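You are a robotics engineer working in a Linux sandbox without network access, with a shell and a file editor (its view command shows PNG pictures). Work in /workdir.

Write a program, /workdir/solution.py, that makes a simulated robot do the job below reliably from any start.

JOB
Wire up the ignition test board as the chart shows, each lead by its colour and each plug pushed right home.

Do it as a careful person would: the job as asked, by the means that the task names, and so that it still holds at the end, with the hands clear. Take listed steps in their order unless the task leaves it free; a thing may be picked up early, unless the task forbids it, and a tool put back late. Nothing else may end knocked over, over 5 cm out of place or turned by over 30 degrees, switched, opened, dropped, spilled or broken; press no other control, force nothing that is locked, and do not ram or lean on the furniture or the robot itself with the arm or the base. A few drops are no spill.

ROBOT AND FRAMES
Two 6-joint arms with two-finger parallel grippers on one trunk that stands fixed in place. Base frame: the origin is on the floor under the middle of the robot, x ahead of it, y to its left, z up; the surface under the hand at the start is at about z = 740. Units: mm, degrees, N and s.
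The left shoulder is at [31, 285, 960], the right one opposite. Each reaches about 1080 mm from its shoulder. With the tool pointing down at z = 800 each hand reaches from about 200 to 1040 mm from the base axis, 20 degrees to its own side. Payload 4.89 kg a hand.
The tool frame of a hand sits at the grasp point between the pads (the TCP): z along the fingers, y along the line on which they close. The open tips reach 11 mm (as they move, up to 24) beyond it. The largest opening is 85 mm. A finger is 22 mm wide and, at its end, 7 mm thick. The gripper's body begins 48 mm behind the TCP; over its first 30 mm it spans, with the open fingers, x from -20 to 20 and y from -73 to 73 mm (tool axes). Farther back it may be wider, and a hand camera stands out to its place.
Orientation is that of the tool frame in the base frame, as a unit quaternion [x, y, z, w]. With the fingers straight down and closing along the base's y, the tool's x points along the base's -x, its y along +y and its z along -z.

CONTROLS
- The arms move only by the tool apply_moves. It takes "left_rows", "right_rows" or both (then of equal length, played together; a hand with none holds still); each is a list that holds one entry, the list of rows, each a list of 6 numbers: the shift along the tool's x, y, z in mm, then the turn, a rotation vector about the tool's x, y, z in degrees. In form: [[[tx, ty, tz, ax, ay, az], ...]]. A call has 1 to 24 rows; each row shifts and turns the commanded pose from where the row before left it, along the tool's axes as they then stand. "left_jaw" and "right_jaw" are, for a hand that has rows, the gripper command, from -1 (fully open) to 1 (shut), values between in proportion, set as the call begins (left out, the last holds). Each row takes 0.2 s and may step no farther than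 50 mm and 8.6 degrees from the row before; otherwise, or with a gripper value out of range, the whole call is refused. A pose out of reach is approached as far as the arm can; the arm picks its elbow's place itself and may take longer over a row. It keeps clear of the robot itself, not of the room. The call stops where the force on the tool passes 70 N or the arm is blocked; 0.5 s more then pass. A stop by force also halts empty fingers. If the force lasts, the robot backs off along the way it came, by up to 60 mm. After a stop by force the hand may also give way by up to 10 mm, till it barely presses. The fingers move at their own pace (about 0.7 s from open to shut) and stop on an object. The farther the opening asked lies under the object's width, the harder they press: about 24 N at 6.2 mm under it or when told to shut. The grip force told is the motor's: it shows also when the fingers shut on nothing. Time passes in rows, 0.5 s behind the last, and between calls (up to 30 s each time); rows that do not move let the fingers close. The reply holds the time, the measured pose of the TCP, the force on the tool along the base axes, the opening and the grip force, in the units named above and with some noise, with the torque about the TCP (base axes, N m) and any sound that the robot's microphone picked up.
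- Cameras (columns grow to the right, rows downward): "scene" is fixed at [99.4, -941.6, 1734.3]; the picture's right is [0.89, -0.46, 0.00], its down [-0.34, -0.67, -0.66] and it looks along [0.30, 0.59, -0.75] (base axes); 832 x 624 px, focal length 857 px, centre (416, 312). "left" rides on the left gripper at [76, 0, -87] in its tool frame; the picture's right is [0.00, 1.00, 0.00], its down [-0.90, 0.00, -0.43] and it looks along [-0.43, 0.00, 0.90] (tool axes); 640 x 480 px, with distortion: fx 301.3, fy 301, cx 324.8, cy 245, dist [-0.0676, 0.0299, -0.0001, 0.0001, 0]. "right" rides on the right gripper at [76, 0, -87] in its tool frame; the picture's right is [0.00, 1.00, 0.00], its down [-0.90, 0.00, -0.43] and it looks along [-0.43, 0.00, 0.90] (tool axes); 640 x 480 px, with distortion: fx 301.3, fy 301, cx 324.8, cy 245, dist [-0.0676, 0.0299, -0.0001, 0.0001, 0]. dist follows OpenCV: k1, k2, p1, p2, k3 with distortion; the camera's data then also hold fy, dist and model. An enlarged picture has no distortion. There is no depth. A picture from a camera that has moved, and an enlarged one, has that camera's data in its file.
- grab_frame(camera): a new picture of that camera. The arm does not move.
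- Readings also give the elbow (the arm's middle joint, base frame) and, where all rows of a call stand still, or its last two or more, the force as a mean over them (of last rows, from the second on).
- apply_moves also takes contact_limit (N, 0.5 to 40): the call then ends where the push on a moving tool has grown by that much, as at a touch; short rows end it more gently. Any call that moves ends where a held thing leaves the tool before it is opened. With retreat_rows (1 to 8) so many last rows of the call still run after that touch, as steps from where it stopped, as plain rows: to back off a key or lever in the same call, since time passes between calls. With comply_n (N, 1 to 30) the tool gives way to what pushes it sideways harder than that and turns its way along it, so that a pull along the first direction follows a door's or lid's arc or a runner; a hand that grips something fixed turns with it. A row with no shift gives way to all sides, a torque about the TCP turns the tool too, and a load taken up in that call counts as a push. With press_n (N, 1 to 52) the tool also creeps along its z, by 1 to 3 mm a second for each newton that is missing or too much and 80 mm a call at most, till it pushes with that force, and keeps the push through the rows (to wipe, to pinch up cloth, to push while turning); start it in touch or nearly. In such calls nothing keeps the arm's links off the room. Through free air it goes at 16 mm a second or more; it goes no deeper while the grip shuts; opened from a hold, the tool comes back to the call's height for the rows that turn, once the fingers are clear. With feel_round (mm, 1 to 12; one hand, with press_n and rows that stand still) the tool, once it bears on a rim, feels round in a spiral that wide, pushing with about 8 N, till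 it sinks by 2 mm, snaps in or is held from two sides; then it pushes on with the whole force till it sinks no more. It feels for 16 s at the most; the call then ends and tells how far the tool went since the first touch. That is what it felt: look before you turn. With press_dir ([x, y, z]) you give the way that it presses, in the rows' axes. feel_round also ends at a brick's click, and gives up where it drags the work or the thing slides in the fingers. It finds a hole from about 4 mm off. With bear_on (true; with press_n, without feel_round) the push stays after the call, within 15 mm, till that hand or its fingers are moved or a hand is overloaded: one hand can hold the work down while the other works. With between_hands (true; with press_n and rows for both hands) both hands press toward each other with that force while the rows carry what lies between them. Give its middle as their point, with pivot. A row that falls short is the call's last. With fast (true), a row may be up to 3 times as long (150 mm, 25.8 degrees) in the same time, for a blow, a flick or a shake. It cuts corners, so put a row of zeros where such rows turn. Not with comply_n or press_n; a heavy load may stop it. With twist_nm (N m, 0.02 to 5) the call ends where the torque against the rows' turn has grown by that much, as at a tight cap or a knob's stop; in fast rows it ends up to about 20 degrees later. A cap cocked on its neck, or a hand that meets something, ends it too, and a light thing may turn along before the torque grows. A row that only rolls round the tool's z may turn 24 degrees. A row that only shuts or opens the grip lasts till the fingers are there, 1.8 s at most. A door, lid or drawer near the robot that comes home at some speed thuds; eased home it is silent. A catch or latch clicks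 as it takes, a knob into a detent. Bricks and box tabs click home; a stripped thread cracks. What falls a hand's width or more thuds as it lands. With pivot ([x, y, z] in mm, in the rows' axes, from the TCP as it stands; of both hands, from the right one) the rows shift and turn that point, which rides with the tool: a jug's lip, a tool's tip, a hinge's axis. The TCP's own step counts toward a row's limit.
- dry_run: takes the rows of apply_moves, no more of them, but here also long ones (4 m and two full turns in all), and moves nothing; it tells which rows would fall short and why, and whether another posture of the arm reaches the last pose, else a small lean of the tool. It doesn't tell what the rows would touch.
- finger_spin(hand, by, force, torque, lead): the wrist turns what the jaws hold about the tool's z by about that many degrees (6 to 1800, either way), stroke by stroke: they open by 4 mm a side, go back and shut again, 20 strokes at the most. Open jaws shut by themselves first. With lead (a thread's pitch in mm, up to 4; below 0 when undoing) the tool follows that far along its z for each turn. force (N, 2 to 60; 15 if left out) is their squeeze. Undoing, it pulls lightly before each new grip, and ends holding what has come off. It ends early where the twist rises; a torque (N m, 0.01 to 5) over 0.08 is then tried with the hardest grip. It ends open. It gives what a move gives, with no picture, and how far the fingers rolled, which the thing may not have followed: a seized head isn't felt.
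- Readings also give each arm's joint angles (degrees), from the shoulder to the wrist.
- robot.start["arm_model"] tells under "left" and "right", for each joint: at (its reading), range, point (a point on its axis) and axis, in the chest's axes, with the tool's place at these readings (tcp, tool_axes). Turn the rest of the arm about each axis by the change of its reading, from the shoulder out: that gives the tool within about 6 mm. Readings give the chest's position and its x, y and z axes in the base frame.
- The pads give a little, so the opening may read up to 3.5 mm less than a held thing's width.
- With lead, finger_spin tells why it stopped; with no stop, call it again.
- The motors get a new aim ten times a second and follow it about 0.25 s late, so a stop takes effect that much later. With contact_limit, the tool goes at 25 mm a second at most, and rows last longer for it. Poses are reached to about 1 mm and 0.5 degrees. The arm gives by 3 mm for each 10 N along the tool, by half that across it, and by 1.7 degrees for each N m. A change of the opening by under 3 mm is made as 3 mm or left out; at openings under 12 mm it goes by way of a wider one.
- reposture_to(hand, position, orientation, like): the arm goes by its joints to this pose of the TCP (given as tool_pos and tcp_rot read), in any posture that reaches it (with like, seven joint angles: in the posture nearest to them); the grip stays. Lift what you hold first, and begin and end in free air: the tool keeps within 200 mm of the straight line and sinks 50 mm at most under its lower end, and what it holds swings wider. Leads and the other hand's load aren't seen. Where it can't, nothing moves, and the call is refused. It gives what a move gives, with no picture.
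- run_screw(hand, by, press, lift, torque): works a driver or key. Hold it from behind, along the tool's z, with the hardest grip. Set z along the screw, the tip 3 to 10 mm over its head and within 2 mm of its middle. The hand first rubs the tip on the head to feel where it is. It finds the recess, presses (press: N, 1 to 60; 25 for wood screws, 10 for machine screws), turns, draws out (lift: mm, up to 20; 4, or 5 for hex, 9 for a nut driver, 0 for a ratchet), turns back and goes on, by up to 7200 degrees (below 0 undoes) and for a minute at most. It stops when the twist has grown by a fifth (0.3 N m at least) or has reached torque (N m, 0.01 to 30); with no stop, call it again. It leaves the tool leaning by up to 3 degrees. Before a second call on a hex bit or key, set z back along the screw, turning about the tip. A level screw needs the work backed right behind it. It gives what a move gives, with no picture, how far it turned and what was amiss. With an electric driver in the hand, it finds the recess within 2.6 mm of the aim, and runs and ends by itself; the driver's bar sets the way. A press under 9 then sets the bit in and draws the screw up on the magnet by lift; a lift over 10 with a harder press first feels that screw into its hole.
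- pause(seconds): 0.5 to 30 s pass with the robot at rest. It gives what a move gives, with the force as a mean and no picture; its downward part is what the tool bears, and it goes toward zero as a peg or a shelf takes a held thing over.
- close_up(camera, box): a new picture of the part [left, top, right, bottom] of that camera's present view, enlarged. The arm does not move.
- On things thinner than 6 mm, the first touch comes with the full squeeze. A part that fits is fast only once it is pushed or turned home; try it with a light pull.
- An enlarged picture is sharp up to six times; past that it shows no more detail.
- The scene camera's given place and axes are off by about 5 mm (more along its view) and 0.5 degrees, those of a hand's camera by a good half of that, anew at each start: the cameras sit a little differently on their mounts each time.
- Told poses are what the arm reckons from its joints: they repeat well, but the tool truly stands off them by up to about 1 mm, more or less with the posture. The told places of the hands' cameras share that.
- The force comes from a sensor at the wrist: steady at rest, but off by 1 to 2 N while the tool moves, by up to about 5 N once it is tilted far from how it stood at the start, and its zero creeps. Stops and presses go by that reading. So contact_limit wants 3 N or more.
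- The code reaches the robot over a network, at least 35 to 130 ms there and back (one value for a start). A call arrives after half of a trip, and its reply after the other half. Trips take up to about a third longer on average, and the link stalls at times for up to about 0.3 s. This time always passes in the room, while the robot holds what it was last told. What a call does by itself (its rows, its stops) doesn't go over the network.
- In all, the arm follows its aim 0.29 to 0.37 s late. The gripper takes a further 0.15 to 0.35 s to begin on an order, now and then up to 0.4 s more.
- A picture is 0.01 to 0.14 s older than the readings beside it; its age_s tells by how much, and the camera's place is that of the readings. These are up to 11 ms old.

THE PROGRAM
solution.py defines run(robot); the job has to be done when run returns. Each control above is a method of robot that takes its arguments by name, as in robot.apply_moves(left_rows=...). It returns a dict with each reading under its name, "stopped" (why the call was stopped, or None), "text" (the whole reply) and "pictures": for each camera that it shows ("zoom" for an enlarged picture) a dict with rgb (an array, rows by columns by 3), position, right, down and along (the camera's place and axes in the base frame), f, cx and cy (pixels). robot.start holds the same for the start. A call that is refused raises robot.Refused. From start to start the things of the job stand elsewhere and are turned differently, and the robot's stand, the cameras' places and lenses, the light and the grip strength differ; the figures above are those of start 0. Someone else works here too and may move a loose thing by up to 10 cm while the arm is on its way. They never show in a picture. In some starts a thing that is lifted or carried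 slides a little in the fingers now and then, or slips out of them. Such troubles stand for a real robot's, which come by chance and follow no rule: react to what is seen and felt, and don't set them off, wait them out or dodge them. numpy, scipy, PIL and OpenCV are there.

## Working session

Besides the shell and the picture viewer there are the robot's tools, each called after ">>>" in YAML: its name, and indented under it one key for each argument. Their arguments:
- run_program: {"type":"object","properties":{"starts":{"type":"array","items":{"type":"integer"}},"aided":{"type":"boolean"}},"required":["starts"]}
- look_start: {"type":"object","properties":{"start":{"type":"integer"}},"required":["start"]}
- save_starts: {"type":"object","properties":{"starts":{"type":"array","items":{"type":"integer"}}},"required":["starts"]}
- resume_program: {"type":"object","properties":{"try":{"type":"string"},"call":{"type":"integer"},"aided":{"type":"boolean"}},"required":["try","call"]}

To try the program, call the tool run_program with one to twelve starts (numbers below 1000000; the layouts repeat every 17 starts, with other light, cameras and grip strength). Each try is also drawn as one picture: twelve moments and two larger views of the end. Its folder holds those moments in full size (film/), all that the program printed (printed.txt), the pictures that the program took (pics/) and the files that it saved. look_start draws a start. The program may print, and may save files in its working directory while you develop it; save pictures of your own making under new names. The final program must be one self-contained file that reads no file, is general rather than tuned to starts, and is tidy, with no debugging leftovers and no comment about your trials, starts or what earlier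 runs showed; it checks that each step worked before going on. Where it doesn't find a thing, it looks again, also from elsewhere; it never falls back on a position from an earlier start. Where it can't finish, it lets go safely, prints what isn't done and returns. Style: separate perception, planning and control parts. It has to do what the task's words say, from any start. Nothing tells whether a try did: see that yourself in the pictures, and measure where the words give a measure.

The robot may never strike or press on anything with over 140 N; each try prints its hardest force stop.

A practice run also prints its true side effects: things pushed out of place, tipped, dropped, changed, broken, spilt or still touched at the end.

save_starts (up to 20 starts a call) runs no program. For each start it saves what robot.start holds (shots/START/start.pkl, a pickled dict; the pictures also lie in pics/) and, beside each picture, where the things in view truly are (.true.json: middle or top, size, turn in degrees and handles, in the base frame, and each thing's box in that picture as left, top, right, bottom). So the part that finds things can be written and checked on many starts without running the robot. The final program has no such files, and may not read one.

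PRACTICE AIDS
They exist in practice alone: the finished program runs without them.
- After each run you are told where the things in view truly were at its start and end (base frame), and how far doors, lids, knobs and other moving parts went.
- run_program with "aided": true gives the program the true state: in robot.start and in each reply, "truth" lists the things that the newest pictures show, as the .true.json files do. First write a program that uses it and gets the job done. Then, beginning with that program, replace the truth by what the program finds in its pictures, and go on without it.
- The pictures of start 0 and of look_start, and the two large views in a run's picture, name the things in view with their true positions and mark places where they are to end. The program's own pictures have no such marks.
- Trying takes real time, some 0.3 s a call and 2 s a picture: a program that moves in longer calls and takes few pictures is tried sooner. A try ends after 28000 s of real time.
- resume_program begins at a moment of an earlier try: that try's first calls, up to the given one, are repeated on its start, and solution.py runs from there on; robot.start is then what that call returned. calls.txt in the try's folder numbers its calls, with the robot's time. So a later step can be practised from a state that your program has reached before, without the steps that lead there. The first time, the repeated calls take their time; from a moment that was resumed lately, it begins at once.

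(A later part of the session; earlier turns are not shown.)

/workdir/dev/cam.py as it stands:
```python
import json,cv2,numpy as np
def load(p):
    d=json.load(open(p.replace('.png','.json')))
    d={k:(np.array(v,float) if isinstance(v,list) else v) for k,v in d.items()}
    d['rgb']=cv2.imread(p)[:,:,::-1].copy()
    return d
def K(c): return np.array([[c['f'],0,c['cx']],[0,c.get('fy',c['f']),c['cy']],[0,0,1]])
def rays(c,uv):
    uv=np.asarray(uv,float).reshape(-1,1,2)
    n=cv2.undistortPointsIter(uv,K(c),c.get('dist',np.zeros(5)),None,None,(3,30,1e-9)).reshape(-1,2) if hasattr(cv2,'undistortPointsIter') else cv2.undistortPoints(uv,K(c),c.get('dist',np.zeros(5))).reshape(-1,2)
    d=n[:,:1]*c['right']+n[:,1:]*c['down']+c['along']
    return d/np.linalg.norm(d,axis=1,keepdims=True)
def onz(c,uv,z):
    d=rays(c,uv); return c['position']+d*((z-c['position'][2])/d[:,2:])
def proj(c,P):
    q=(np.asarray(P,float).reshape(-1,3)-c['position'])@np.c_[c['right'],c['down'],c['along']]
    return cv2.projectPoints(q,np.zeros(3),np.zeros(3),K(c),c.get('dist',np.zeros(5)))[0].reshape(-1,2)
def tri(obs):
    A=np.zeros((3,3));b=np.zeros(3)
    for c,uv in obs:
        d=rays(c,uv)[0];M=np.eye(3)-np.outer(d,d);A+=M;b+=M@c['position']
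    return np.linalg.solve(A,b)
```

```bash
cd /workdir && cat src/f_plans.py src/g_control.py
```

```text
# ======================================================================================
# Planning: grasps, and which plug goes next
# ======================================================================================

LEANS = (45, 52, 38)      # how far the hand leans back over the wire as it takes a plug, the best first
PLUGGING_YAWS = (0, 15, -15, 30, -30, 45, -45, 60, -60)   # of the hand to the board, the best first
GRASP_OPENING = 26
HOVER = 60                # the height over a grasp from which the hand takes its first close look
STAND_OFF = 55            # how far the open hand draws back from a plug in its socket
TRAIL = 200               # how far from its plugged end a lead's other plug comes to lie, at most
BLOCKED = 10.0            # the cost of what can't be done


def parking_pose(hand):
    return Pose(np.array([380.0, 520.0 if hand == "left" else -520.0, 1030.0]))


def hands_for(board, place):
    """The two hands, first the one on whose half of the board the place is."""
    return HANDS if board.local(place)[0] < 300 else HANDS[::-1]


def survey_poses(target):
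    """Poses that look down on a place from the corners of a triangle, with stand-ins for each corner."""
    over, beyond = pose_looking_at(target, 320, 0, -10), pose_looking_at(target, 370, 0, -28)
    return [[over.moved([0, 75, 0]), beyond.moved([0, 90, 0])],
            [pose_looking_at(target, 330, 0, 10), beyond],
            [over.moved([0, -75, 0]), beyond.moved([0, -90, 0])]]


def grasp_pose(plug, lean):
    """The pads' low corner goes just past the barrel's axis, so that they bear on its rear half."""
    under = unit(plug.axis[2] * plug.axis - UP)
    slope = np.tan(np.radians(lean))
    corner = plug.point(-6.5 + 2.5 * (slope - 1 / slope)) + (BARREL_R - 1) * under
    return pose_with([-PAD_HALF_WIDTH, 0, PAD_TIP], corner, yaw_of(-plug.axis), plug.tilt - lean)


def free_leans(room, plug):
    for lean in LEANS:
        pose = grasp_pose(plug, lean)
        if room.elbow_room(pose) > -10 and room.hand_gap(pose, GRASP_OPENING) > 1.5:
            yield lean


def upright_pose(held, tip_place, yaw):
    """The pose that stands a held plug (given in the tool frame) upright with its tip at a place."""
    return pose_with(held.point(PIN_TIP), tip_place, yaw, float(np.degrees(np.arctan2(held.axis[0], held.axis[2]))))


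def pressing_pose(socket, proud, yaw):
    """The pose in which the pads' low corners rest on the shoulder of a plug that stands in a socket."""
    shoulder = socket + (PIN_TIP + BARREL_END - HOME_DEPTH + proud) * UP
    return pose_with([PAD_HALF_WIDTH - 1, 0, PAD_TIP], shoulder, yaw, 30)


def stood_off(pose):
    return pose.moved(-STAND_OFF * pose.axes[:, 2])


def carry_way(board, pose, held, socket, yaw):
    """From a grasp, low over the bench, to just over the socket; the plug is turned upright on the way."""
    centre = held.out_of_frame(pose.position, pose.axes).centre
    rise = max(30, BENCH_Z + (60 if board.local(centre)[1] < -60 else 115) - centre[2])
    front = socket - 45 * heading(yaw)
    before = upright_pose(held, front + 22 * UP, yaw)
    halfway = np.r_[(centre + front)[:2] / 2, max(centre[2] + rise, SOCKET_Z + 46)]
    turned = pose_with(held.centre, halfway, 0.7 * pose.yaw + 0.3 * yaw, 0.4 * before.pitch)
    return [pose.moved(rise * UP), turned, before, upright_pose(held, socket + 18 * UP, yaw)]


def watch_poses(room, hand, socket, holder_yaw):
    """Poses from which a hand's camera sees a held plug from its own side, past the plugs that are in."""
    side = 1 if hand == "left" else -1
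    for bearing, elevation in ((20, 35), (30, 35), (8, 35), (35, 45), (-15, 30), (0, 50), (-30, 40)):
        pose = pose_looking_at(socket + 12 * UP, 300, holder_yaw - side * (90 + bearing), 78 - elevation)
        sight = socket - np.outer(np.arange(16, 150, 4), pose.axes @ CAMERA_CLEAR_VIEW)
        if room.clearance(np.column_stack([sight, np.full(len(sight), BARREL_R + 1)])).min() > 0:
            yield pose


@dataclass(frozen=True, eq=False)
class Transfer:
    """Taking a plug to a socket."""
    plug: Plug
    socket: str
    cost: float


@dataclass(frozen=True)
class Shift:
    """Pinching a lead, or hooking it with shut fingers, and taking it elsewhere."""
    pinch: Pose
    opening: float
    way: list
    then: Transfer | None
    cost: float


class Strategy:
    """Weighs the ways to go on with one lead.  A cost under 1 means that no trouble is expected."""

    def __init__(self, room, colour, ends, clutter):
        self.room, self.board, self.colour, self.ends, self.clutter = room, room.board, colour, ends, clutter
        self.sockets = room.empty_sockets(colour)

    def crowding(self, pose, opening):
        """The gap from the closing fingers to the other leads."""
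        return min(gap_between(placed(finger_balls(width), pose), self.clutter) for width in (opening, opening - 10))

    def grasp_cost(self, plug):
        lean = next(free_leans(self.room, plug), None)
        if lean is None:
            return BLOCKED
        pose = grasp_pose(plug, lean)
        return 1.6 * ramp(self.crowding(pose, GRASP_OPENING), 2.5, 0) + 0.3 * ramp(self.room.elbow_room(pose), 25, 0)

    def trailing_cost(self, first, second, socket):
        """How badly the second plug will lie once the first is in the socket."""
        place = self.board.socket(socket)
        out = (second.centre - place) * [1, 1, 0]
        distance = np.linalg.norm(out)
        rest = np.r_[(place + out * min(1, TRAIL / distance))[:2], BENCH_Z + BARREL_R]
        along, back, _ = self.board.local(rest) - self.board.local(place)
        wire_side = -np.sign(first.axis @ self.board.axes[:, 0])
        past_hand = np.degrees(np.arctan2(wire_side * along, -back))
        cramped = ramp(self.room.elbow_room(grasp_pose(Plug(self.colour, rest, unit(out)), LEANS[0])), 10, -10)
        return (0.5 * cramped + 1.2 * ramp(back, -125, -85) + 0.9 * ramp(past_hand, 25, -5) + 0.9 * ramp(distance, 175, 110)
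                + 0.3 * ramp(gap_between(np.r_[rest, BARREL_R][None], self.clutter), 25, 5) + 0.001 * distance)

    def transfers(self, plugs=None):
        """All ways to plug in one of the loose ends, the best first."""
        plugs = plugs or [end.plug for end in self.ends]
        options = []
        for plug, second in zip(plugs, plugs[::-1]):
            cost = self.grasp_cost(plug)
            options += [Transfer(plug, name, cost + (self.trailing_cost(plug, second, name) if second is not plug else 0))
                        for name in self.sockets]
        return sorted(options, key=lambda option: option.cost)

    def resting_places(self, end):
        """Other places on the bench for this end's plug, each with the transfer that would follow and its cost."""
        partner = next((e.plug for e in self.ends if e is not end), None)
        plugged = [name for name in WIRING[self.colour] if name not in self.sockets]
        anchor = self.board.socket(plugged[0]) if plugged else partner.centre if partner else end.wire[-1]
        here = self.board.local(end.plug.centre)[0]
        for along in np.arange(max(here - 180, -130), min(here + 180, 735), 30):
            for back in np.arange(-110, -231, -24):
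                place = self.board.place(along, back, BENCH_Z + BARREL_R)
                out = (place - anchor) * [1, 1, 0]
                distance, moved = np.linalg.norm(out), np.linalg.norm(place - end.plug.centre)
                if moved < 30 or not (TRAIL - 40 < distance < TRAIL + 5 if plugged else 230 < distance < 390):
                    continue
                plugs = [Plug(self.colour, place, unit(out))]
                if partner:
                    plugs.append(replace(partner, centre=partner.centre + max(distance - 305, 0) * unit(out)))
                crowded = ramp(gap_between(np.r_[place, BARREL_R][None], self.clutter), 35, 10)
                then = self.transfers(plugs)[0]
                yield plugs[0], then, then.cost + 0.6 * crowded + 0.002 * moved + 0.3 * ramp(back, -150, -110)

    def pinches(self, end):
        """Upright grips on the plug or its wire: the pose, the opening, and how far along the wire it is."""
        handles = [(end.plug.centre, end.plug.axis, BARREL_R, 0.0)]
        handles += [(end.wire[i], unit(end.wire[i + 2] - end.wire[i - 2]), WIRE_R, i * WIRE_STEP - CONE_END)
                    for i in range(2, min(len(end.wire) - 2, 30))]
        for point, tangent, radius, distance in handles:
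            opening = round(2 * radius + 13)
            tips = np.r_[point[:2], max(point[2] - radius - 6, BENCH_Z)]
            pose = pose_with([0, 0, PAD_TIP], tips, yaw_of(tangent), 0)
            if (abs(tangent[2]) < 0.85 and self.room.elbow_room(pose) > -10
                    and self.room.hand_gap(pose, opening) > 2 and self.crowding(pose, opening) > 0.5):
                yield pose, opening, distance

    def shifts(self):
        """Ways to lay one of the ends where the next transfer is easier, the best first."""
        options = []
        for end in self.ends:
            places = sorted(self.resting_places(end), key=lambda place: place[2])[:16]
            for pinch, opening, distance in list(self.pinches(end))[:8:2]:
                for goal, then, cost in places:
                    swing = wrap(yaw_of(goal.axis) - yaw_of(end.plug.axis))
                    arm = Rotation.from_euler("z", swing, degrees=True).apply(pinch.position - end.plug.centre)
                    on_board = self.board.local(end.plug.centre)[1] > -45
                    z = max(pinch.position[2] + 30, SOCKET_Z + PAD_TIP + 40 + distance if on_board else 0)
                    if self.room.elbow_room(Pose(goal.centre + arm)) < -5:
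                        continue
                    for yaw in (wrap(pinch.yaw), wrap(pinch.yaw + 180)):
                        start, down = replace(pinch, yaw=yaw), Pose(goal.centre + arm, yaw + swing)
                        down = down.at_height(max(down.position[2], BENCH_Z + PAD_TIP) + 2)
                        options.append(Shift(start, opening, [start.at_height(z), down.at_height(z), down], then,
                                             cost + 0.003 * distance + 0.002 * abs(swing) + 0.0005 * abs(yaw)))
        return sorted(options, key=lambda option: option.cost)

    def rakes(self):
        """Ways to drag a wire off the board's front edge, where there is no room to pinch it."""
        back = self.board.axes[:, 1]
        for i, end, pitch in product(range(0, 30, 2), self.ends, (25, 45)):
            if i < len(end.wire) and end.wire[i, 2] < BENCH_Z + 10 and self.board.local(end.wire[i])[1] > -90:
                corner = np.r_[(end.wire[i] + 8 * back)[:2], BENCH_Z]
                hook, drawn = (pose_with([PAD_HALF_WIDTH, 0, PAD_TIP], place, self.board.yaw, lean)
                               for place, lean in ((corner, pitch), (corner - 90 * back + UP, 10)))
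                if self.room.hand_gap(hook, 0) > 1 and self.crowding(hook, 10) > 0:
                    yield Shift(hook, 0, [hook.moved(UP - 10 * back), drawn], None, BLOCKED / 2)


@dataclass(frozen=True)
class Manner:
    """Which hand makes a transfer, how it leans over the plug, and its yaw at the socket."""
    hand: str
    lean: float
    yaw: float


class Reach:
    """Finds the hand that can make a whole transfer or shift while the other one is parked."""

    def __init__(self, router, parked):
        self.router, self.room, self.parked = router, router.room, parked
        self.manner = cache(self.find_manner)

    def arrive(self, hand, pose, opening):
        """The arm's state after it has come down on a pose from its hover, or None."""
        state, obstacle = replace(self.parked[hand], opening=opening), self.router.body(self.parked[other(hand)])
        route = self.router.route(state, pose.moved(HOVER * UP), obstacle)
        return route and self.router.follow(route[1], [pose], obstacle)

    def go_on(self, state, waypoints):
        return state and self.router.follow(state, waypoints, self.router.body(self.parked[other(state.hand)]))

    def can_be_watched(self, state, socket):
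        watcher, holder = self.parked[other(state.hand)], self.router.body(state)
        return any(self.router.route(watcher, pose, holder) for pose in watch_poses(self.room, watcher.hand, socket, state.pose.yaw))

    def find_manner(self, transfer):
        board = self.room.board
        socket = board.socket(transfer.socket)
        for lean in free_leans(self.room, transfer.plug):
            grasp = grasp_pose(transfer.plug, lean)
            held = transfer.plug.into_frame(grasp.position, grasp.axes)
            holding = [replace(state, opening=2 * BARREL_R) for hand in hands_for(board, socket)
                       for state in [self.arrive(hand, grasp, GRASP_OPENING)] if state]
            for yaw in board.yaw + np.array(PLUGGING_YAWS):
                home = upright_pose(held, socket - HOME_DEPTH * UP, yaw)
                for state in holding if self.room.hand_gap(home, 22) > 0 else ():
                    state = self.go_on(state, carry_way(board, grasp, held, socket, yaw))
                    if self.go_on(state, [home, stood_off(home)]) and self.can_be_watched(state, socket):
                        return Manner(state.hand, lean, yaw)
        return None

    def next_move(self, strategy, may_shift, handicap):
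        """The best transfer that can be made; or, if that promises trouble, a shift.  Returns it with its manner or hand."""
        transfer = next((option for option in strategy.transfers() if option.cost < BLOCKED and self.manner(option)), None)
        cost = transfer.cost + handicap if transfer else BLOCKED
        if cost > 1.1 and (may_shift or not transfer):
            shifts = [shift for shift in strategy.shifts() if shift.cost < cost]
            promising = islice((shift for shift in shifts if self.manner(shift.then)), 40)
            for shift in chain(promising, [] if transfer else chain(shifts[:40], strategy.rakes())):
                hand = self.hand_for(shift)
                if hand:
                    return shift, hand
        return transfer, transfer and self.manner(transfer)

    def hand_for(self, shift):
        return next((hand for hand in hands_for(self.room.board, shift.pinch.position)
                     if self.go_on(self.arrive(hand, shift.pinch, shift.opening), shift.way)), None)


# ======================================================================================
# Control: moving and looking
# ======================================================================================

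class Link:
    """Passes calls to the robot, and keeps its newest readings and the sounds that it has heard."""

    def __init__(self, robot):
        self.robot, self.readings, self.sounds = robot, dict(robot.start), set()

    def call(self, control, **arguments):
        reply = getattr(self.robot, control)(**arguments)
        self.readings.update({key: value for key, value in reply.items() if key.startswith(HANDS)})
        heard = " ".join(line for line in reply["text"].splitlines() if line.startswith("heard"))
        self.sounds |= {sound for sound in ("snap", "pop") if sound in heard}
        return reply


class Hand:
    """Moves one hand and takes its pictures."""

    def __init__(self, link, name):
        self.name, self.call, self.readings = name, link.call, link.readings
        self.model = ArmModel(link.readings["arm_model"][name], np.array(link.readings["chest position"]))
        self.mount = Mount(np.zeros(3), np.zeros(3), np.ones(3))
        self.pose = Pose(self.position)
        self.resync()
        self.lens = View(link.readings["pictures"][name], name, self.mount)
        self.lens_place = (self.lens.told_position - self.position) @ self.axes
        self.lens_axes = self.axes.T @ self.lens.told_axes

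    def read(self, what):
        return np.array(self.readings[f"{self.name}_{what}"], float)

    position = property(lambda self: self.read("tool_pos"))
    axes = property(lambda self: Rotation.from_quat(self.read("tcp_rot")).as_matrix())
    force = property(lambda self: self.read("ft_force"))
    opening = property(lambda self: round(float(self.read("opening")), 1))
    state = property(lambda self: ArmState(self.name, self.pose, self.read("joint angles")[self.model.moving], self.opening))

    def resync(self):
        """Take the measured pose as the commanded one, as the robot does after a stop."""
        self.commanded = self.position, self.axes
        side, along = self.axes[:, 1], self.axes[:, 2]
        yaw = self.pose.yaw + wrap(yaw_of(side) - 90 - self.pose.yaw)
        self.pose = Pose(self.position, yaw, float(np.degrees(np.arctan2(along @ heading(yaw), -along[2]))))

    def trim(self):
        """At rest in free air, correct what the commanded pose is thought to be, so that errors don't add up."""
        askew = Rotation.from_matrix(self.commanded[1].T @ self.axes).magnitude() > np.radians(0.6)
        self.commanded = self.position, self.axes if askew else self.commanded[1]

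    def move(self, waypoints, step=45.0, turn=8.0, opening=None, rest=1, **options):
        """Go through the waypoints and rest for some rows.  Returns why the robot stopped short, or None."""
        poses = interpolate(self.pose, list(waypoints) + [waypoints[-1]] * rest, step, turn)
        if opening is not None:
            options[f"{self.name}_jaw"] = float(np.clip(1 - 2 * opening / 85, -1, 1))
        while poses:
            rows = []
            while poses and len(rows) < 24:
                position, axes = self.commanded
                shift = (poses[0].position - position) @ axes
                spin = Rotation.from_matrix(axes.T @ poses[0].axes).as_rotvec(degrees=True)
                share = min(1.0, 49 / max(np.linalg.norm(shift), 1), 8.5 / max(np.linalg.norm(spin), 1))
                rows.append([round(float(x), 5) for x in share * np.r_[shift, spin]])
                self.commanded = (position + share * axes @ shift,
                                  axes @ Rotation.from_rotvec(share * spin, degrees=True).as_matrix())
                if share == 1.0:
                    self.pose = poses.pop(0)
            reply = self.call("apply_moves", **{f"{self.name}_rows": [rows]}, **options)
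            trouble = reply["stopped"] or next((remark for remark in reply if "out of reach" in remark), None)
            if trouble:
                self.resync()
                return trouble
        return None

    def settle(self, goal, **options):
        """Go to a pose in free air and take out what the arm falls short of it."""
        stopped = self.move([goal], step=12, turn=5, **options)
        for _ in range(2):
            if stopped or np.linalg.norm(goal.position - self.position) < 0.6:
                break
            self.trim()
            stopped = self.move([goal])
        return stopped

    def grip(self, opening):
        return self.move([self.pose], opening=opening, rest=0)

    def fingers(self, margin):
        balls = finger_balls(self.opening)
        return np.column_stack([balls[:, :3] @ self.axes.T + self.position, balls[:, 3] + margin])

    def look(self):
        view = View(self.call("grab_frame", camera=self.name)["pictures"][self.name], self.name, self.mount)
        view.hide(self.fingers(2))
        return view

    def camera(self):
        """The camera's model as the hand now stands."""
        self.lens.told_position, self.lens.told_axes = self.position + self.axes @ self.lens_place, self.axes @ self.lens_axes
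        self.lens.use_mount(self.mount.shift, self.mount.turn)
        return self.lens

    def sees(self, target):
        lens = self.camera()
        sight = unit(target - lens.position)
        fingers = self.fingers(6)
        past = np.linalg.norm(np.cross(fingers[:, :3] - lens.position, sight), axis=1) > fingers[:, 3]
        return lens.shows(lens.project(target), 25) and past.all()

    def look_closely(self, target, radius):
        """An enlarged picture of what lies within radius of the target."""
        lens = self.camera()
        half = np.clip(radius * lens.pixels_per_mm(target), 40, 220) * np.array([4 / 3, 1])
        middle = np.clip(lens.project(target), half, lens.size - half)
        box = [int(round(x)) for x in np.r_[middle - half, middle + half]]
        return View(self.call("close_up", camera=self.name, box=box)["pictures"]["zoom"], self.name, self.mount)


class Robot:
    """The two hands, and moves that keep them clear of each other."""

    def __init__(self, robot):
        link = Link(robot)
        self.sounds = link.sounds
        self.hands = {name: Hand(link, name) for name in HANDS}
        self.room = Room(np.array([hand.model.points[0] for hand in self.hands.values()]))
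        self.router = Router({name: hand.model for name, hand in self.hands.items()}, self.room)
        self.parked = {name: ArmState(name, parking_pose(name), hand.model.joints_for(parking_pose(name)), GRASP_OPENING)
                       for name, hand in self.hands.items()}

    def partner(self, hand):
        return self.hands[other(hand.name)]

    def nearest_first(self, place):
        return [self.hands[name] for name in hands_for(self.room.board, place)]

    def can_follow(self, hand, waypoints):
        return self.router.follow(hand.state, waypoints, self.router.body(self.partner(hand).state)) is not None

    def go(self, hand, goal, opening=None):
        """Travel to a pose past the other arm as it stands.  Returns whether the hand got there."""
        state = replace(hand.state, opening=max(hand.opening, opening or 0))
        route = self.router.route(state, goal, self.router.body(self.partner(hand).state))
        if route is None or hand.move(route[0], opening=opening):
            return False
        hand.trim()
        return np.linalg.norm(hand.position - goal.position) < 8

    def park(self, hand):
        """Take a hand out of the way, by a step aside first if need be.  Returns whether it is there."""
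        goal = parking_pose(hand.name)
        if np.linalg.norm(hand.position - goal.position) < 8 or self.go(hand, goal):
            return True
        inward = -np.sign(hand.position[1])
        for shift in ([0, 0, 40], [50, 0, 30], [0, 80 * inward, 30], [60, 100 * inward, 60], [-40, 0, 30]):
            aside = [hand.pose.moved(np.array(shift, float))]
            if self.can_follow(hand, aside) and not hand.move(aside, step=20) and self.go(hand, goal):
                return True
        return False

    def clear_for(self, hand):
        """Park the other hand, and this one first if it stands in its way."""
        partner = self.partner(hand)
        return self.park(partner) or (self.park(hand) and self.park(partner))

    def go_alone(self, hand, goal, opening=None):
        """Like go, but the other hand makes way if it has to."""
        if self.go(hand, goal, opening):
            return True
        if not self.router.route(self.parked[hand.name], goal, self.router.body(self.parked[other(hand.name)])):
            return False
        return self.clear_for(hand) and (self.go(hand, goal, opening) or (self.park(hand) and self.go(hand, goal, opening)))
```

```bash
cd /workdir && cat src/h_job.py
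```

```text
# ======================================================================================
# Control: handling one plug
# ======================================================================================

def holds_plug(hand):
    return 2 * BARREL_R - 2 < hand.opening < 2 * BARREL_R + 2.5


def rise(hand, opening):
    """Open the fingers and take the hand straight up out of the leads."""
    hand.grip(opening)
    hand.move([hand.pose.moved(HOVER * UP)], step=20)


def sight_plug(hand, plug, reach, swing):
    view = hand.look_closely(plug.centre, 34 + reach)
    view.hide(hand.fingers(0))
    seen = track_plug(view, plug, reach, swing)
    return seen if seen.score > PLUG_SEEN else None


def pick(room, hand, plug, lean):
    """From the hover, take the plug, following it if it moves.  Returns it in the tool frame, or None."""
    for _ in range(4):
        if plug is None or room.hand_gap(grasp_pose(plug, lean), GRASP_OPENING) < 0:
            return None
        hand.move([grasp_pose(plug, lean).moved(15 * UP)], step=15, turn=6, opening=GRASP_OPENING)
        plug, before = sight_plug(hand, plug, 12, 30), plug
        if plug is not None and np.linalg.norm(plug.centre - before.centre) < 4 and plug.axis @ before.axis > 0.985:
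            break
    else:
        return None

    grasp = grasp_pose(plug, lean)
    on_bench = lowest_point(plug.centre, plug.axis) < BENCH_Z + 4 and plug.tilt < 15
    hand.move([grasp.moved(7 * UP)], step=6, rest=0)
    touched = hand.move([grasp.moved(-3 * on_bench * UP)], step=1.5, contact_limit=4)
    if hand.position[2] > grasp.position[2] + 3.5:
        return None
    plug = sight_plug(hand, plug, 8, 20)
    if plug is None or abs(plug.into_frame(hand.position, hand.axes).centre[1]) > GRASP_OPENING / 2 - BARREL_R + 1:
        return None
    hand.move([grasp_pose(plug, lean).at_height(hand.position[2] + (0.7 if touched else 0))], step=4, turn=4, rest=0)
    hand.grip(0)
    if not holds_plug(hand):
        return None
    held = plug.into_frame(hand.position, hand.axes)
    return replace(held, centre=held.centre * [1, 0, 1], axis=unit(held.axis * [1, 0, 1]))


class Plugging:
    """Brings a plug that hovers over its socket home, with the other hand's camera watching from the side."""

    def __init__(self, robot, hand, held, socket, yaw):
        self.robot, self.hand, self.watcher = robot, hand, robot.partner(hand)
        self.held, self.socket, self.yaw = held, socket, yaw
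        self.offsets = {}

    @property
    def plug(self):
        return self.held.out_of_frame(self.hand.position, self.hand.axes)

    @property
    def depth(self):
        return self.socket[2] - self.plug.point(PIN_TIP)[2]

    def pose(self, height):
        return upright_pose(self.held, self.socket + height * UP, self.yaw)

    def look(self, find_holes=False):
        """Both cameras' views, each shifted so that the socket's hole is where it belongs."""
        views = [hand.look_closely(self.socket + max(14 - self.depth, 14) * UP * 0.8, 30) for hand in (self.hand, self.watcher)]
        for view in views:
            pixel = find_hole(view, self.socket, 4) if find_holes else None
            if pixel is not None:
                self.offsets[view.hand] = view.offset_to(self.socket, pixel)
            view.position = view.position + self.offsets.get(view.hand, 0)
        fingers = self.hand.fingers(0.5)
        closing = self.hand.axes[:, 1]
        views[1].hide(fingers[((fingers[:, :3] - self.hand.position) @ closing) * ((views[1].position - self.socket) @ closing) > 0])
        return views

    def measure(self, views, reach, swing):
        """Learn how the plug sits in the fingers.  Returns whether it was seen."""
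        seen = fit_held_plug(views, self.plug, self.hand.axes[:, 1], reach, swing)
        if seen.score > HELD_SEEN:
            self.held = seen.into_frame(self.hand.position, self.hand.axes)
        return seen.score > HELD_SEEN

    def watch_from(self, pose):
        """Bring the other hand's camera to that pose and find the plug.  Returns whether it was seen."""
        self.offsets = {}
        return (not self.hand.settle(self.pose(18)) and self.robot.go(self.watcher, pose)
                and holds_plug(self.hand) and self.measure(self.look(find_holes=True), 9, 32))

    def line_up(self):
        """Stand the plug upright just over the hole.  Returns whether that was seen to be so."""
        for tolerance in (0.8, 0.8, 1.0, 1.2):
            if self.robot.room.hand_gap(self.pose(-HOME_DEPTH / 2), 2 * BARREL_R) < -1:
                return False
            if self.plug.tilt < 84:
                self.hand.move([self.pose(max(-self.depth, 10))], step=10, turn=6, rest=0)
            if self.hand.settle(self.pose(3.5)) or not holds_plug(self.hand) or not self.measure(self.look(), 3, 8):
                return False
            if np.linalg.norm((self.plug.point(PIN_TIP) - self.socket)[:2]) < tolerance and self.plug.tilt > 86:
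                return True
        return False

    def push(self):
        """Push the plug in, and a little on after its snap.  Returns False if the pin stood on the rim instead."""
        hand = self.hand
        self.robot.sounds.discard("snap")
        top = hand.pose.moved(self.socket - self.plug.point(PIN_TIP))
        hand.move([top.moved(1.5 * UP)], rest=3)
        rest_force = hand.force[2]
        hand.move([top.moved(-6.5 * UP)], step=2, rest=3)
        if self.depth < 3.4 and hand.force[2] - rest_force > 7:
            hand.move([top.moved(6 * UP)], step=4)
            return False
        for command in np.arange(14, 27, 2.5):
            snapped = "snap" in self.robot.sounds
            stopped = hand.move([top.moved(-command * UP)], step=2, rest=2)
            pad_corner = hand.position + hand.axes @ [PAD_HALF_WIDTH, 0, PAD_TIP]
            if stopped or snapped or pad_corner[2] < self.socket[2] + 1 or hand.force[2] - rest_force > 30:
                break
        return True

    def plug_in(self):
        """Line up and push, watching from another side if that fails.  Returns whether the pin went in."""
        tries = 0
        for pose in watch_poses(self.robot.room, self.watcher.name, self.socket, self.yaw):
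            if tries == 3 or not holds_plug(self.hand):
                break
            if self.watch_from(pose):
                tries += 1
                if self.line_up() and self.push():
                    return True
        return False

    def standing(self):
        """How far the released plug stands proud, or None if it isn't in the socket."""
        views = [hand.look_closely(self.socket + 14 * UP, 30) for hand in (self.hand, self.watcher)]
        for view in views:
            view.position = view.position + self.offsets.get(view.hand, 0)
        return standing_height(views, self.held.colour, self.socket)


def let_go(hand):
    """Ease off a plug in its socket, open, and draw back along the fingers."""
    hand.move([hand.pose.at_height(hand.position[2] - 0.5)], step=3, rest=0)
    hand.grip(22)
    hand.move([stood_off(hand.pose)], step=14)


def press_down(hand, on_shoulder):
    """Push a plug that stands in its socket home by the barrel's shoulder, the fingers round its cone."""
    over = on_shoulder.moved(4 * UP)
    hand.move([stood_off(over)], step=20, opening=20, rest=0)
    if not hand.settle(over):
        hand.grip(7)
        hand.move([over], rest=3)
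        rest_force = hand.force[2]
        for command in np.arange(6, 30, 2.5):
            if hand.move([on_shoulder.moved(-command * UP)], step=2, rest=2) or hand.force[2] - rest_force > 24:
                break
    let_go(hand)


def withdraw(robot, hand):
    """Draw back from the board's leads along the fingers as far as the arm can."""
    for distance in (70, 45, 20):
        way = [hand.pose.moved(-distance * hand.pose.axes[:, 2])]
        if robot.can_follow(hand, way):
            hand.move(way, step=25, rest=0)
            return


def put_back(hand, grasp, way):
    """Carry a plug that is still held back along the way to where it was taken, and let go."""
    if hand.opening > 2 and not hand.move(way[::-1] + [grasp.moved(12 * UP)], step=20, turn=7, rest=0):
        hand.move([grasp.moved(UP)], step=3, contact_limit=4)
    rise(hand, GRASP_OPENING)


# ======================================================================================
# Control: the whole job
# ======================================================================================

class Job:
    MOST_STEPS = 40
    MOST_SHIFTS = 3   # in a row for one lead, before an awkward grasp is tried anyway

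    def __init__(self, robot):
        self.robot = Robot(robot)
        self.room = self.robot.room
        self.ends = {colour: [] for colour in WIRING}   # each lead's loose ends as last seen
        self.shifts, self.failures = Counter(), Counter()

    @property
    def board(self):
        return self.room.board

    def unfinished(self):
        return [colour for colour in WIRING if self.room.empty_sockets(colour)]

    # ---------------------------------------------------------------- looking round

    def find_board(self):
        """Find the row of sockets, and from it how the hand cameras sit.  Returns whether that worked."""
        views = []
        for x, y in ((480, 220), (560, 160), (420, 320)):
            for hand, side in zip(self.robot.hands.values(), (1, -1)):
                if self.robot.go(hand, Pose(np.array([x, side * y, 1030.0]))):
                    views.append(hand.look())
            self.room.board = match_board(np.concatenate([spot_holes(view) for view in views] or [np.zeros((0, 3))]))
            if self.board is not None:
                break
        else:
            return False
        survey = []
        for hand, along in zip(self.robot.hands.values(), (130, 480)):
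            for pose in (pose_looking_at(self.board.place(along, -30, SOCKET_Z), 210, 0, 25),
                         pose_looking_at(self.board.place(along, -20, SOCKET_Z), 280, 70 if along > 300 else -70, 25)):
                if self.robot.go_alone(hand, pose):
                    views.append(hand.look())
            survey += self.look_round(self.board.place(along, -125, BENCH_Z))
        mounts = {name: hand.mount for name, hand in self.robot.hands.items()}
        for reach in (12, 4):
            self.room.board, counts = calibrate(views + survey, self.board, mounts, reach)
        self.note_leads(survey)
        return min(counts.values()) >= 4

    def look_round(self, place):
        """Up to three views of a place, taken by the nearer hand as far as it can."""
        views = []
        for poses in survey_poses(place):
            for hand, pose in product(self.robot.nearest_first(place), poses):
                if self.robot.go_alone(hand, pose, opening=GRASP_OPENING):
                    views.append(hand.look())
                    break
        return views

    def note_leads(self, views):
        """Remember the loose ends that the views show.  Returns the colours of the leads seen whole."""
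        whole = set()
        for colour in self.unfinished():
            ends = find_lead(views, colour, self.room)
            if len(ends) == len(self.room.empty_sockets(colour)):
                whole.add(colour)
            if len(ends) >= len(self.ends[colour]):
                self.ends[colour] = ends
        for colour in whole:
            self.ends[colour] = [replace(end, covered=is_covered(views, end, self.others(colour))) for end in self.ends[colour]]
        return whole

    def others(self, colour):
        return [end for name in self.unfinished() if name != colour for end in self.ends[name]]

    def search(self, colour):
        """Look for a lead where it is thought to be, then farther afield.  Returns the leads seen whole."""
        points = [self.board.socket(name) for name in WIRING[colour] if name in self.room.plugged]
        points += [end.plug.centre for end in self.ends[colour]]
        along = self.board.local(np.mean(points or [self.board.socket(name) for name in WIRING[colour]], axis=0))[0]
        self.ends[colour], views = [], []
        for aside, back in ((0, -125), (0, -20), (-170, -150), (170, -150)):
            views += self.look_round(self.board.place(along + aside, back, BENCH_Z))
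            whole = self.note_leads(views)
            while self.unmask(colour, views):
                self.ends[colour] = []
                whole = self.note_leads(views)
            if colour in whole:
                break
        return whole

    def unmask(self, colour, views):
        """Look closely at the lead's doubtful plugs.  Returns whether one of them newly turned out to be none."""
        for plug in (end.plug for end in self.ends[colour] if views):
            hand = self.robot.hands[views[-1].hand]
            if (colour == "black" or plug.score < 0.4) and not self.room.doubt(colour, plug.centre) and hand.sees(plug.centre):
                if sight_plug(hand, plug, 4, 10) is None:
                    self.room.phantoms.append(plug)
                    return True
        return False

    # ---------------------------------------------------------------- choosing

    def strategy(self, colour):
        clutter = [end.balls for end in self.others(colour)]
        return Strategy(self.room, colour, self.ends[colour], np.vstack(clutter + [np.zeros((0, 4))]))

    def burden(self, colour):
        """Leads that lie on top go first, then those half plugged in, then the easy ones."""
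        ends, begun = self.ends[colour], len(self.room.empty_sockets(colour)) == 1
        cost = min(self.strategy(colour).transfers()[0].cost, 2.5) if ends else 0
        return cost + 4 * sum(end.covered for end in ends) - 3 * begun + 1.5 * max(self.failures[colour] - 2, 0)

    def next_lead(self):
        """The lead to go on with, freshly seen."""
        fresh, searched = set(), set()
        while True:
            colour = min(self.unfinished(), key=self.burden)
            if colour in fresh | searched:
                return colour
            fresh |= self.search(colour)
            searched.add(colour)

    # ---------------------------------------------------------------- acting

    def step(self):
        """Plug in one more end, or lay a lead better for that."""
        colour = self.next_lead()
        failing = self.failures[colour] % 3 == 2
        move, how = Reach(self.robot.router, self.robot.parked).next_move(
            self.strategy(colour), may_shift=self.shifts[colour] < self.MOST_SHIFTS, handicap=1.2 * failing)
        if isinstance(move, Shift):
            self.shift(move, self.robot.hands[how])
            self.shifts[colour] += 1
            self.failures[colour] += failing or self.shifts[colour] > self.MOST_SHIFTS
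        elif move and self.transfer(move, how):
            self.shifts[colour] = self.failures[colour] = 0
        else:
            self.failures[colour] += 1

    def shift(self, shift, hand):
        """Take hold of the lead and lay it elsewhere, without tugging at it."""
        if not (self.robot.clear_for(hand) and self.robot.go_alone(hand, shift.pinch.moved(HOVER * UP), shift.opening)):
            return
        hand.move([shift.pinch.moved(14 * UP)], step=16, rest=0)
        hand.move([shift.pinch.moved(-2 * UP)], step=2, contact_limit=4)
        if hand.position[2] < shift.pinch.position[2] + 4:
            hand.move([hand.pose.at_height(hand.position[2] + 0.5)], rest=0)
            hand.grip(0)
            hand.move(shift.way, step=12, rest=0, contact_limit=8)
        rise(hand, shift.opening + 6)

    def transfer(self, transfer, manner):
        """Take the plug to its socket.  Returns whether it is in."""
        robot, hand = self.robot, self.robot.hands[manner.hand]
        colour, socket = transfer.plug.colour, self.board.socket(transfer.socket)
        if not (robot.clear_for(hand) and robot.go_alone(hand, grasp_pose(transfer.plug, manner.lean).moved(HOVER * UP), 44)):
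            return False
        plug = sight_plug(hand, transfer.plug, 18, 40)
        if plug is None:
            self.room.phantoms.append(transfer.plug)
            return False
        held = pick(self.room, hand, plug, manner.lean)
        if held is None:
            rise(hand, GRASP_OPENING)
            return False

        grasp = hand.pose
        way = carry_way(self.board, grasp, held, socket, manner.yaw)
        if hand.move(way, step=20, turn=7) or not holds_plug(hand):
            put_back(hand, grasp, way[:1])
            return False
        plugging = Plugging(robot, hand, held, socket, manner.yaw)
        if not plugging.plug_in():
            robot.park(plugging.watcher)
            put_back(hand, grasp, way)
            return False

        let_go(hand)
        proud = plugging.standing()
        if proud is not None and (proud > 0.4 or "snap" not in robot.sounds):
            press_down(hand, pressing_pose(socket, proud, manner.yaw))
            proud = plugging.standing()
        is_in = proud is not None or "snap" in robot.sounds
        if is_in:
            self.room.plugged[transfer.socket] = colour
            self.ends[colour] = [end for end in self.ends[colour] if end.plug is not transfer.plug]
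        withdraw(robot, hand)
        robot.clear_for(hand)
        return is_in

    # ---------------------------------------------------------------- checking

    def examine(self, name):
        """How far the plug in that socket stands proud, or None.  A socket seen to be empty is noted as such."""
        socket = self.board.socket(name)
        for yaw, pitch in ((0, 38), (30, 38), (-30, 38), (0, 15)):
            pose = pose_looking_at(socket + 12 * UP, 260, self.board.yaw + yaw, pitch)
            for hand in self.robot.nearest_first(socket):
                if self.robot.go_alone(hand, pose):
                    view = hand.look_closely(socket + 12 * UP, 30)
                    proud = standing_height([view], self.room.plugged[name], socket)
                    if proud is not None:
                        return proud
                    if find_hole(view, socket, 3) is not None:
                        del self.room.plugged[name]
                        return None
                    break
        return None

    def press_again(self, name, proud):
        socket = self.board.socket(name)
        for yaw, hand in product(PLUGGING_YAWS, self.robot.nearest_first(socket)):
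            pose = pressing_pose(socket, proud, self.board.yaw + yaw)
            if self.robot.go_alone(hand, stood_off(pose.moved(4 * UP)), opening=20):
                press_down(hand, pose)
                withdraw(self.robot, hand)
                return

    def inspect(self):
        """Look at every plugged socket, and press what stands proud.  Returns those not seen to be right."""
        self.robot.sounds.discard("pop")
        faults = []
        for name in sorted(self.room.plugged, key=SOCKETS.get):
            proud = self.examine(name)
            if proud is not None and proud > 1.1:
                self.press_again(name, proud)
                proud = self.examine(name)
            if name in self.room.plugged and (proud is None or proud > 1.6):
                faults.append(name)
        return faults

    def work(self):
        """Do the job.  Returns what is left undone."""
        if not self.find_board():
            return ["the board wasn't found"]
        steps = 0
        while True:
            while self.unfinished() and steps < self.MOST_STEPS:
                self.step()
                steps += 1
                if "pop" in self.robot.sounds:
                    self.inspect()
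            faults = self.inspect()
            if not self.unfinished() or steps == self.MOST_STEPS:
                return ([f"no {colour} plug in {name}" for colour in WIRING for name in self.room.empty_sockets(colour)]
                        + [f"the plug in {name} wasn't seen to be home" for name in faults])

    def stand_back(self):
        for hand in self.robot.hands.values():
            self.robot.park(hand)


def run(robot):
    job = Job(robot)
    undone = job.work()
    job.stand_back()
    print("Not done: " + "; ".join(undone) if undone else "All five leads are plugged in as the chart shows.")
```

```bash
cd /workdir && cat dev/tail.txt dev/g.sh dev/ed.py dev/lib.py dev/t_map.py dev/t_plan.py; ls runs; du -sh runs; df -h . | tail -1; free -m
```

```text
# ---- development harness ----
import pickle as _pk, time as _tm, traceback as _tb
_LOG=[]; _REC=[]; _ST={'n':0,'t':0,'pic':0,'truth':{}}
np.set_printoptions(precision=1,suppress=True,linewidth=220)
def _log(*a): _LOG.append(f"[{_ST['n']} t{_ST['t']:.0f} p{_ST['pic']}] "+' '.join(str(x) for x in a))
class _Proxy:
    def __init__(s,r): s.r=r; s.start=r.start; s.Refused=r.Refused; _REC.append(('start',{},s.slim(r.start)))
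    def slim(s,r): return {k:({c:{kk:vv for kk,vv in p.items() if kk!='rgb'} for c,p in v.items()} if k=='pictures' else v) for k,v in r.items()}
    def __getattr__(s,name):
        def f(**k):
            r=getattr(s.r,name)(**k); _ST['n']+=1; _ST['t']=r.get('time_s',_ST['t']); _REC.append((name,k,s.slim(r)))
            if name in('close_up','grab_frame'): _ST['pic']+=1; _ST['truth']=r.get('truth',[])
            if r.get('stopped') and 'contact_limit' not in k: _log('  STOP',r['stopped'])
            for l in r['text'].splitlines():
                if l and not l.startswith(('left_','right_','left joints','right joints','chest','time','stops so far')) and name=='apply_moves' and 'contact_limit' not in k: _log('  TXT',l[:130])
            return r
        return f
def _tr(p):
    c=[t for t in _ST['truth'] if t['name']==p.colour+' plug']
    if not c: return ''
    m=p.point(6); t=min(c,key=lambda t:np.linalg.norm(t['centre']-m))
    return f" err{m-t['centre']} truetilt{90-t['tilt']}"
def _pl(p,b=None):
    if p is None: return 'None'
    c=p.centre if b is None else b.local(p.centre)+[0,0,44]
    return f"{p.colour} {c} yaw{yaw_of(p.axis):.0f} tilt{p.tilt:.0f} s{p.score:.2f}"
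def _wrap(owner,name,after=None,before=None):
    g=globals(); f=g[name] if owner is None else getattr(owner,name)
    def w(*a,**k):
        if before: before(*a,**k)
        r=f(*a,**k)
        if after: after(r,*a,**k)
        return r
    if owner is None: g[name]=w
    else: setattr(owner,name,w)
def _ends(r,j,v):
    for c in j.unfinished(): _log('  ends' if c in r else '  old ',' | '.join(_pl(e.plug,j.board)+f" w{len(e.wire)}"+(' COV' if e.covered else '') for e in j.ends[c]) or c)
_wrap(Job,'note_leads',_ends)
_wrap(Job,'find_board',lambda r,j:_log('board',r,j.board,[(h.mount.shift,h.mount.turn) for h in j.robot.hands.values()]))
_wrap(Job,'transfer',lambda r,j,t,m:_log('TRANSFER ->',r),lambda j,t,m:_log('TRANSFER',_pl(t.plug,j.board),t.socket,f'c{t.cost:.2f}',m.hand,m.lean,round(m.yaw)))
_wrap(Job,'shift',None,lambda j,s,h:_log('SHIFT',s.then.plug.colour if s.then else 'RAKE',j.board.local(s.pinch.position),'open',s.opening,'to',j.board.local(s.way[-1].position),f'yaw{s.pinch.yaw:.0f}>{s.way[-1].yaw:.0f} cost{s.cost:.2f}'))
_wrap(Job,'inspect',lambda r,j:_log('INSPECT',r))
_wrap(Robot,'go',lambda r,s,h,g,*a,**k:r or _log('  nogo',h.name,g.position,round(g.yaw),round(g.pitch),'at',h.position))
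_wrap(None,'track_plug',lambda r,v,p,*a:_log('  track',_pl(r),'d',r.centre-p.centre,_tr(r)))
_wrap(None,'pick',lambda r,room,h,p,l:_log('  pick',r and (r.centre,round(yaw_of([r.axis[2],r.axis[0]]))),'open',h.opening,'grip',h.read('grip_force'),'z',h.position[2]))
_wrap(None,'fit_held_plug',lambda r,v,p,*a:_log('  held',_pl(r),'d',r.centre-p.centre,'dtip',r.point(24)-p.point(24),_tr(r)))
_wrap(Plugging,'watch_from',lambda r,s,w:_log('  watch',r,'offs',list(s.offsets.items()),round(w.yaw),round(w.pitch)))
_wrap(Plugging,'line_up',lambda r,s:_log('  line_up',r,'miss',s.plug.point(24)-s.socket))
_wrap(Job,'unmask',lambda r,j,c,v:r and _log('  PHANTOM',_pl(j.room.phantoms[-1],j.board)))
_wrap(Job,'step',lambda r,j:_log('  stepped',dict(j.failures),round(_tm.process_time())))
_wrap(Robot,'park',lambda r,s,h:r or _log('  NOPARK',h.name,h.position))
def _pushlog(s): _ST['push']=len(_REC); _ST['ps']=s
def _pushed(r,s):
    h=s.hand.name; out=[]
    for n,k,q in _REC[_ST['push']:]:
        tip=np.array(q[h+'_tool_pos'])+Rotation.from_quat(q[h+'_tcp_rot']).as_matrix()@s.held.point(24)
        out.append(f"{s.socket[2]-tip[2]:.1f}/{q[h+'_ft_force'][2]:.0f}"+('*' if 'snap' in q['text'] else ''))
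    _log('  push',r,' '.join(out),'F',s.hand.force)
_wrap(Plugging,'push',_pushed,_pushlog)
_wrap(None,'standing_height',lambda r,v,c,s:_log('  standing',c,r,_tr(seated_plug(c,s))))
def _pressed(r,h,p):
    _log('  PRESS_DOWN',' '.join(f"{p.position[2]-q[h.name+'_tool_pos'][2]:.1f}/{q[h.name+'_ft_force'][2]:.0f}/o{q[h.name+'_opening']:.0f}"+('*' if 'snap' in q['text'] else '') for n,k,q in _REC[_ST['push']:]))
_wrap(None,'press_down',_pressed,lambda h,p:_pushlog(h))
_wrap(None,'put_back',lambda r,*a:_log('  LAY_DOWN'))
_run=run
def run(robot):
    t=_tm.process_time()
    try: _run(_Proxy(robot))
    except Exception:
        _log(_tb.format_exc()); print(_tb.format_exc()[-600:])
    _log('cpu',round(_tm.process_time()-t))
    open('log.txt','w').write('\n'.join(_LOG)+'\n'); _pk.dump(_REC,open('rec.pkl','wb'))
    print(_LOG[-1],'T',sum('TRANSFER ->' in l for l in _LOG),'S',sum('SHIFT' in l for l in _LOG),'P',sum('PRESS_DOWN' in l for l in _LOG))
#!/bin/bash
# compact story of a run
grep "TRANSFER\|SHIFT\|NOPARK\|STOP\|PHANTOM\|LAY\|INSPECT\|TXT\|PRESS\|Trace\|Error" /workdir/runs/$1/log.txt | grep -v "heard: snap\|TXT stopped" | sed 's/hand out of reach, approached as far as the arm can: row [0-9, ]*(row [0-9]*://; s/stopped in row [0-9]* //; s/; the commanded.*//; s/  */ /g' | cut -c1-125 | awk '{k=$4$5$6; if($5=="->"){printf "   => %s\n",$6} else if(k!=p||$4=="TRANSFER")print; p=k}' | sed ':a;N;$!ba;s/\n   =>/ =>/g'
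def edit(f,pairs):
    f='/workdir/'+f; s=open(f).read()
    for a,b in pairs:
        assert a in s,(f,a)
        s=s.replace(a,b)
    open(f,'w').write(s)
def between(f,a,b,new):
    f='/workdir/'+f; s=open(f).read(); i=s.index(a); j=s.index(b,i) if b else len(s)
    open(f,'w').write(s[:i]+new+s[j:])
import glob,os,json,pickle,sys,time
src=''.join(open(f).read() for f in sorted(glob.glob('/workdir/src/*.py')))
open('/workdir/dev/_all.py','w').write(src)
exec(compile(src,'/workdir/dev/_all.py','exec'))
from cam import load
from sheet import sheet
def mounts0(): return {h:Mount(np.zeros(3),np.zeros(3),np.ones(3)) for h in HANDS}
np.set_printoptions(precision=2,suppress=True,linewidth=200)
def getdata(i):
    d=pickle.load(open('/workdir/dev/survey.pkl','rb'))[i]; M={h:Mount(*d['M'][h]) for h in HANDS}
    V=[View(load(f),'left' if 'left' in f else 'right',M['left' if 'left' in f else 'right']) for f in d['files']]
    return V,Board(*d['b']),d['plugs']
IDS=[1,2,3,5,6,8,9,11,13,14,15,16]
from lib import *
rec=pickle.load(open('../runs/010_start2/rec.pkl','rb')); s=rec[0][2]
M={h:ArmModel(s['arm_model'][h],np.array(s['chest position'])) for h in HANDS}
def setup(origin):
    room=Room(np.array([m.points[0] for m in M.values()])); room.board=Board(np.array(origin+(784.,)),0.); R=Router(M,room)
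    park={h:R.follow(ArmState(h,Pose(M[h].tcp),M[h].rest,26),[parking_pose(h)]) for h in HANDS}
    return room,R,park
if __name__=='__main__':
  room,R,park=setup((480,300))
  p=Plug('red',np.array([400,0,746.]),heading(90)); g=grasp_pose(p,45); held=p.into_frame(g.position,g.axes)
  for name in ('COIL IN','CDI COIL','CDI KEY','REGULATOR DC','BATTERY PLUS'):
    sock=room.board.socket(name); room.plugged={n:'x' for n in SOCKETS if n!=name}
    for h in HANDS:
        out=[]
        for yaw in (-75,-60,-45,-30,-15,0,15,30,45,60,75):
            top=upright_pose(held,sock+18*UP,yaw); bef=top.moved(-45*heading(yaw)); ob=R.body(park[other(h)])
            r=R.route(replace(park[h],opening=12),bef,ob); st=r and R.follow(r[1],[top,top.moved(-27*UP)],ob)
            if not st: out.append(f'{yaw}:-'); continue
            w=[bool(R.route(park[other(h)],q,R.body(st))) for q in watch_poses(room,other(h),sock,yaw)]
            out.append(f'{yaw}:e{st.joints[2]:.0f}w{sum(w)}/{len(w)}')
        print(name,h,' '.join(out))
from t_map import *
import cProfile,pstats
def plan(i):
    V,b,P=getdata(i); room,R,park=setup(tuple(b.origin[:2])); room.board=b
    ends={c:find_lead(V,c,room) for c in WIRING}
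    for c in WIRING:
        t0=time.process_time()
        st=Strategy(room,c,ends[c],np.vstack([e.balls for k in WIRING if k!=c for e in ends[k]])); re=Reach(R,park)
        m,how=re.next_move(st,True,0); out=f'{i} {c} n{len(ends[c])} '
        out+=f'shift {b.local(m.pinch.position)[:2].round()} p{m.pinch.pitch} -> {b.local(m.way[-1].position)[:2].round()} c{m.cost:.2f} {how}' if isinstance(m,Shift) else f'{m.socket} c{m.cost:.2f} {how}' if m else 'shift NONE'
        print(out,f'{time.process_time()-t0:.1f}s',flush=True)
for i in map(int,sys.argv[1:]): plan(i)
002_start1
003_start0
004_start0
005_start0
006_start1
006_start11
006_start13
006_start14
006_start15
006_start16
006_start2
006_start3
006_start5
006_start6
006_start8
006_start9
007_start0
008_start0
009_start0
010_start1
010_start2
010_start3
010_start9
011_start1
011_start10
011_start12
011_start14
011_start16
011_start2
011_start3
011_start4
011_start6
011_start7
1.4G	runs
/dev/vda        252G  2.9G   79G   4% /
               total        used        free      shared  buff/cache   available
Mem:            3984         340        3655          13         214        3644
Swap:              0           0           0
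```

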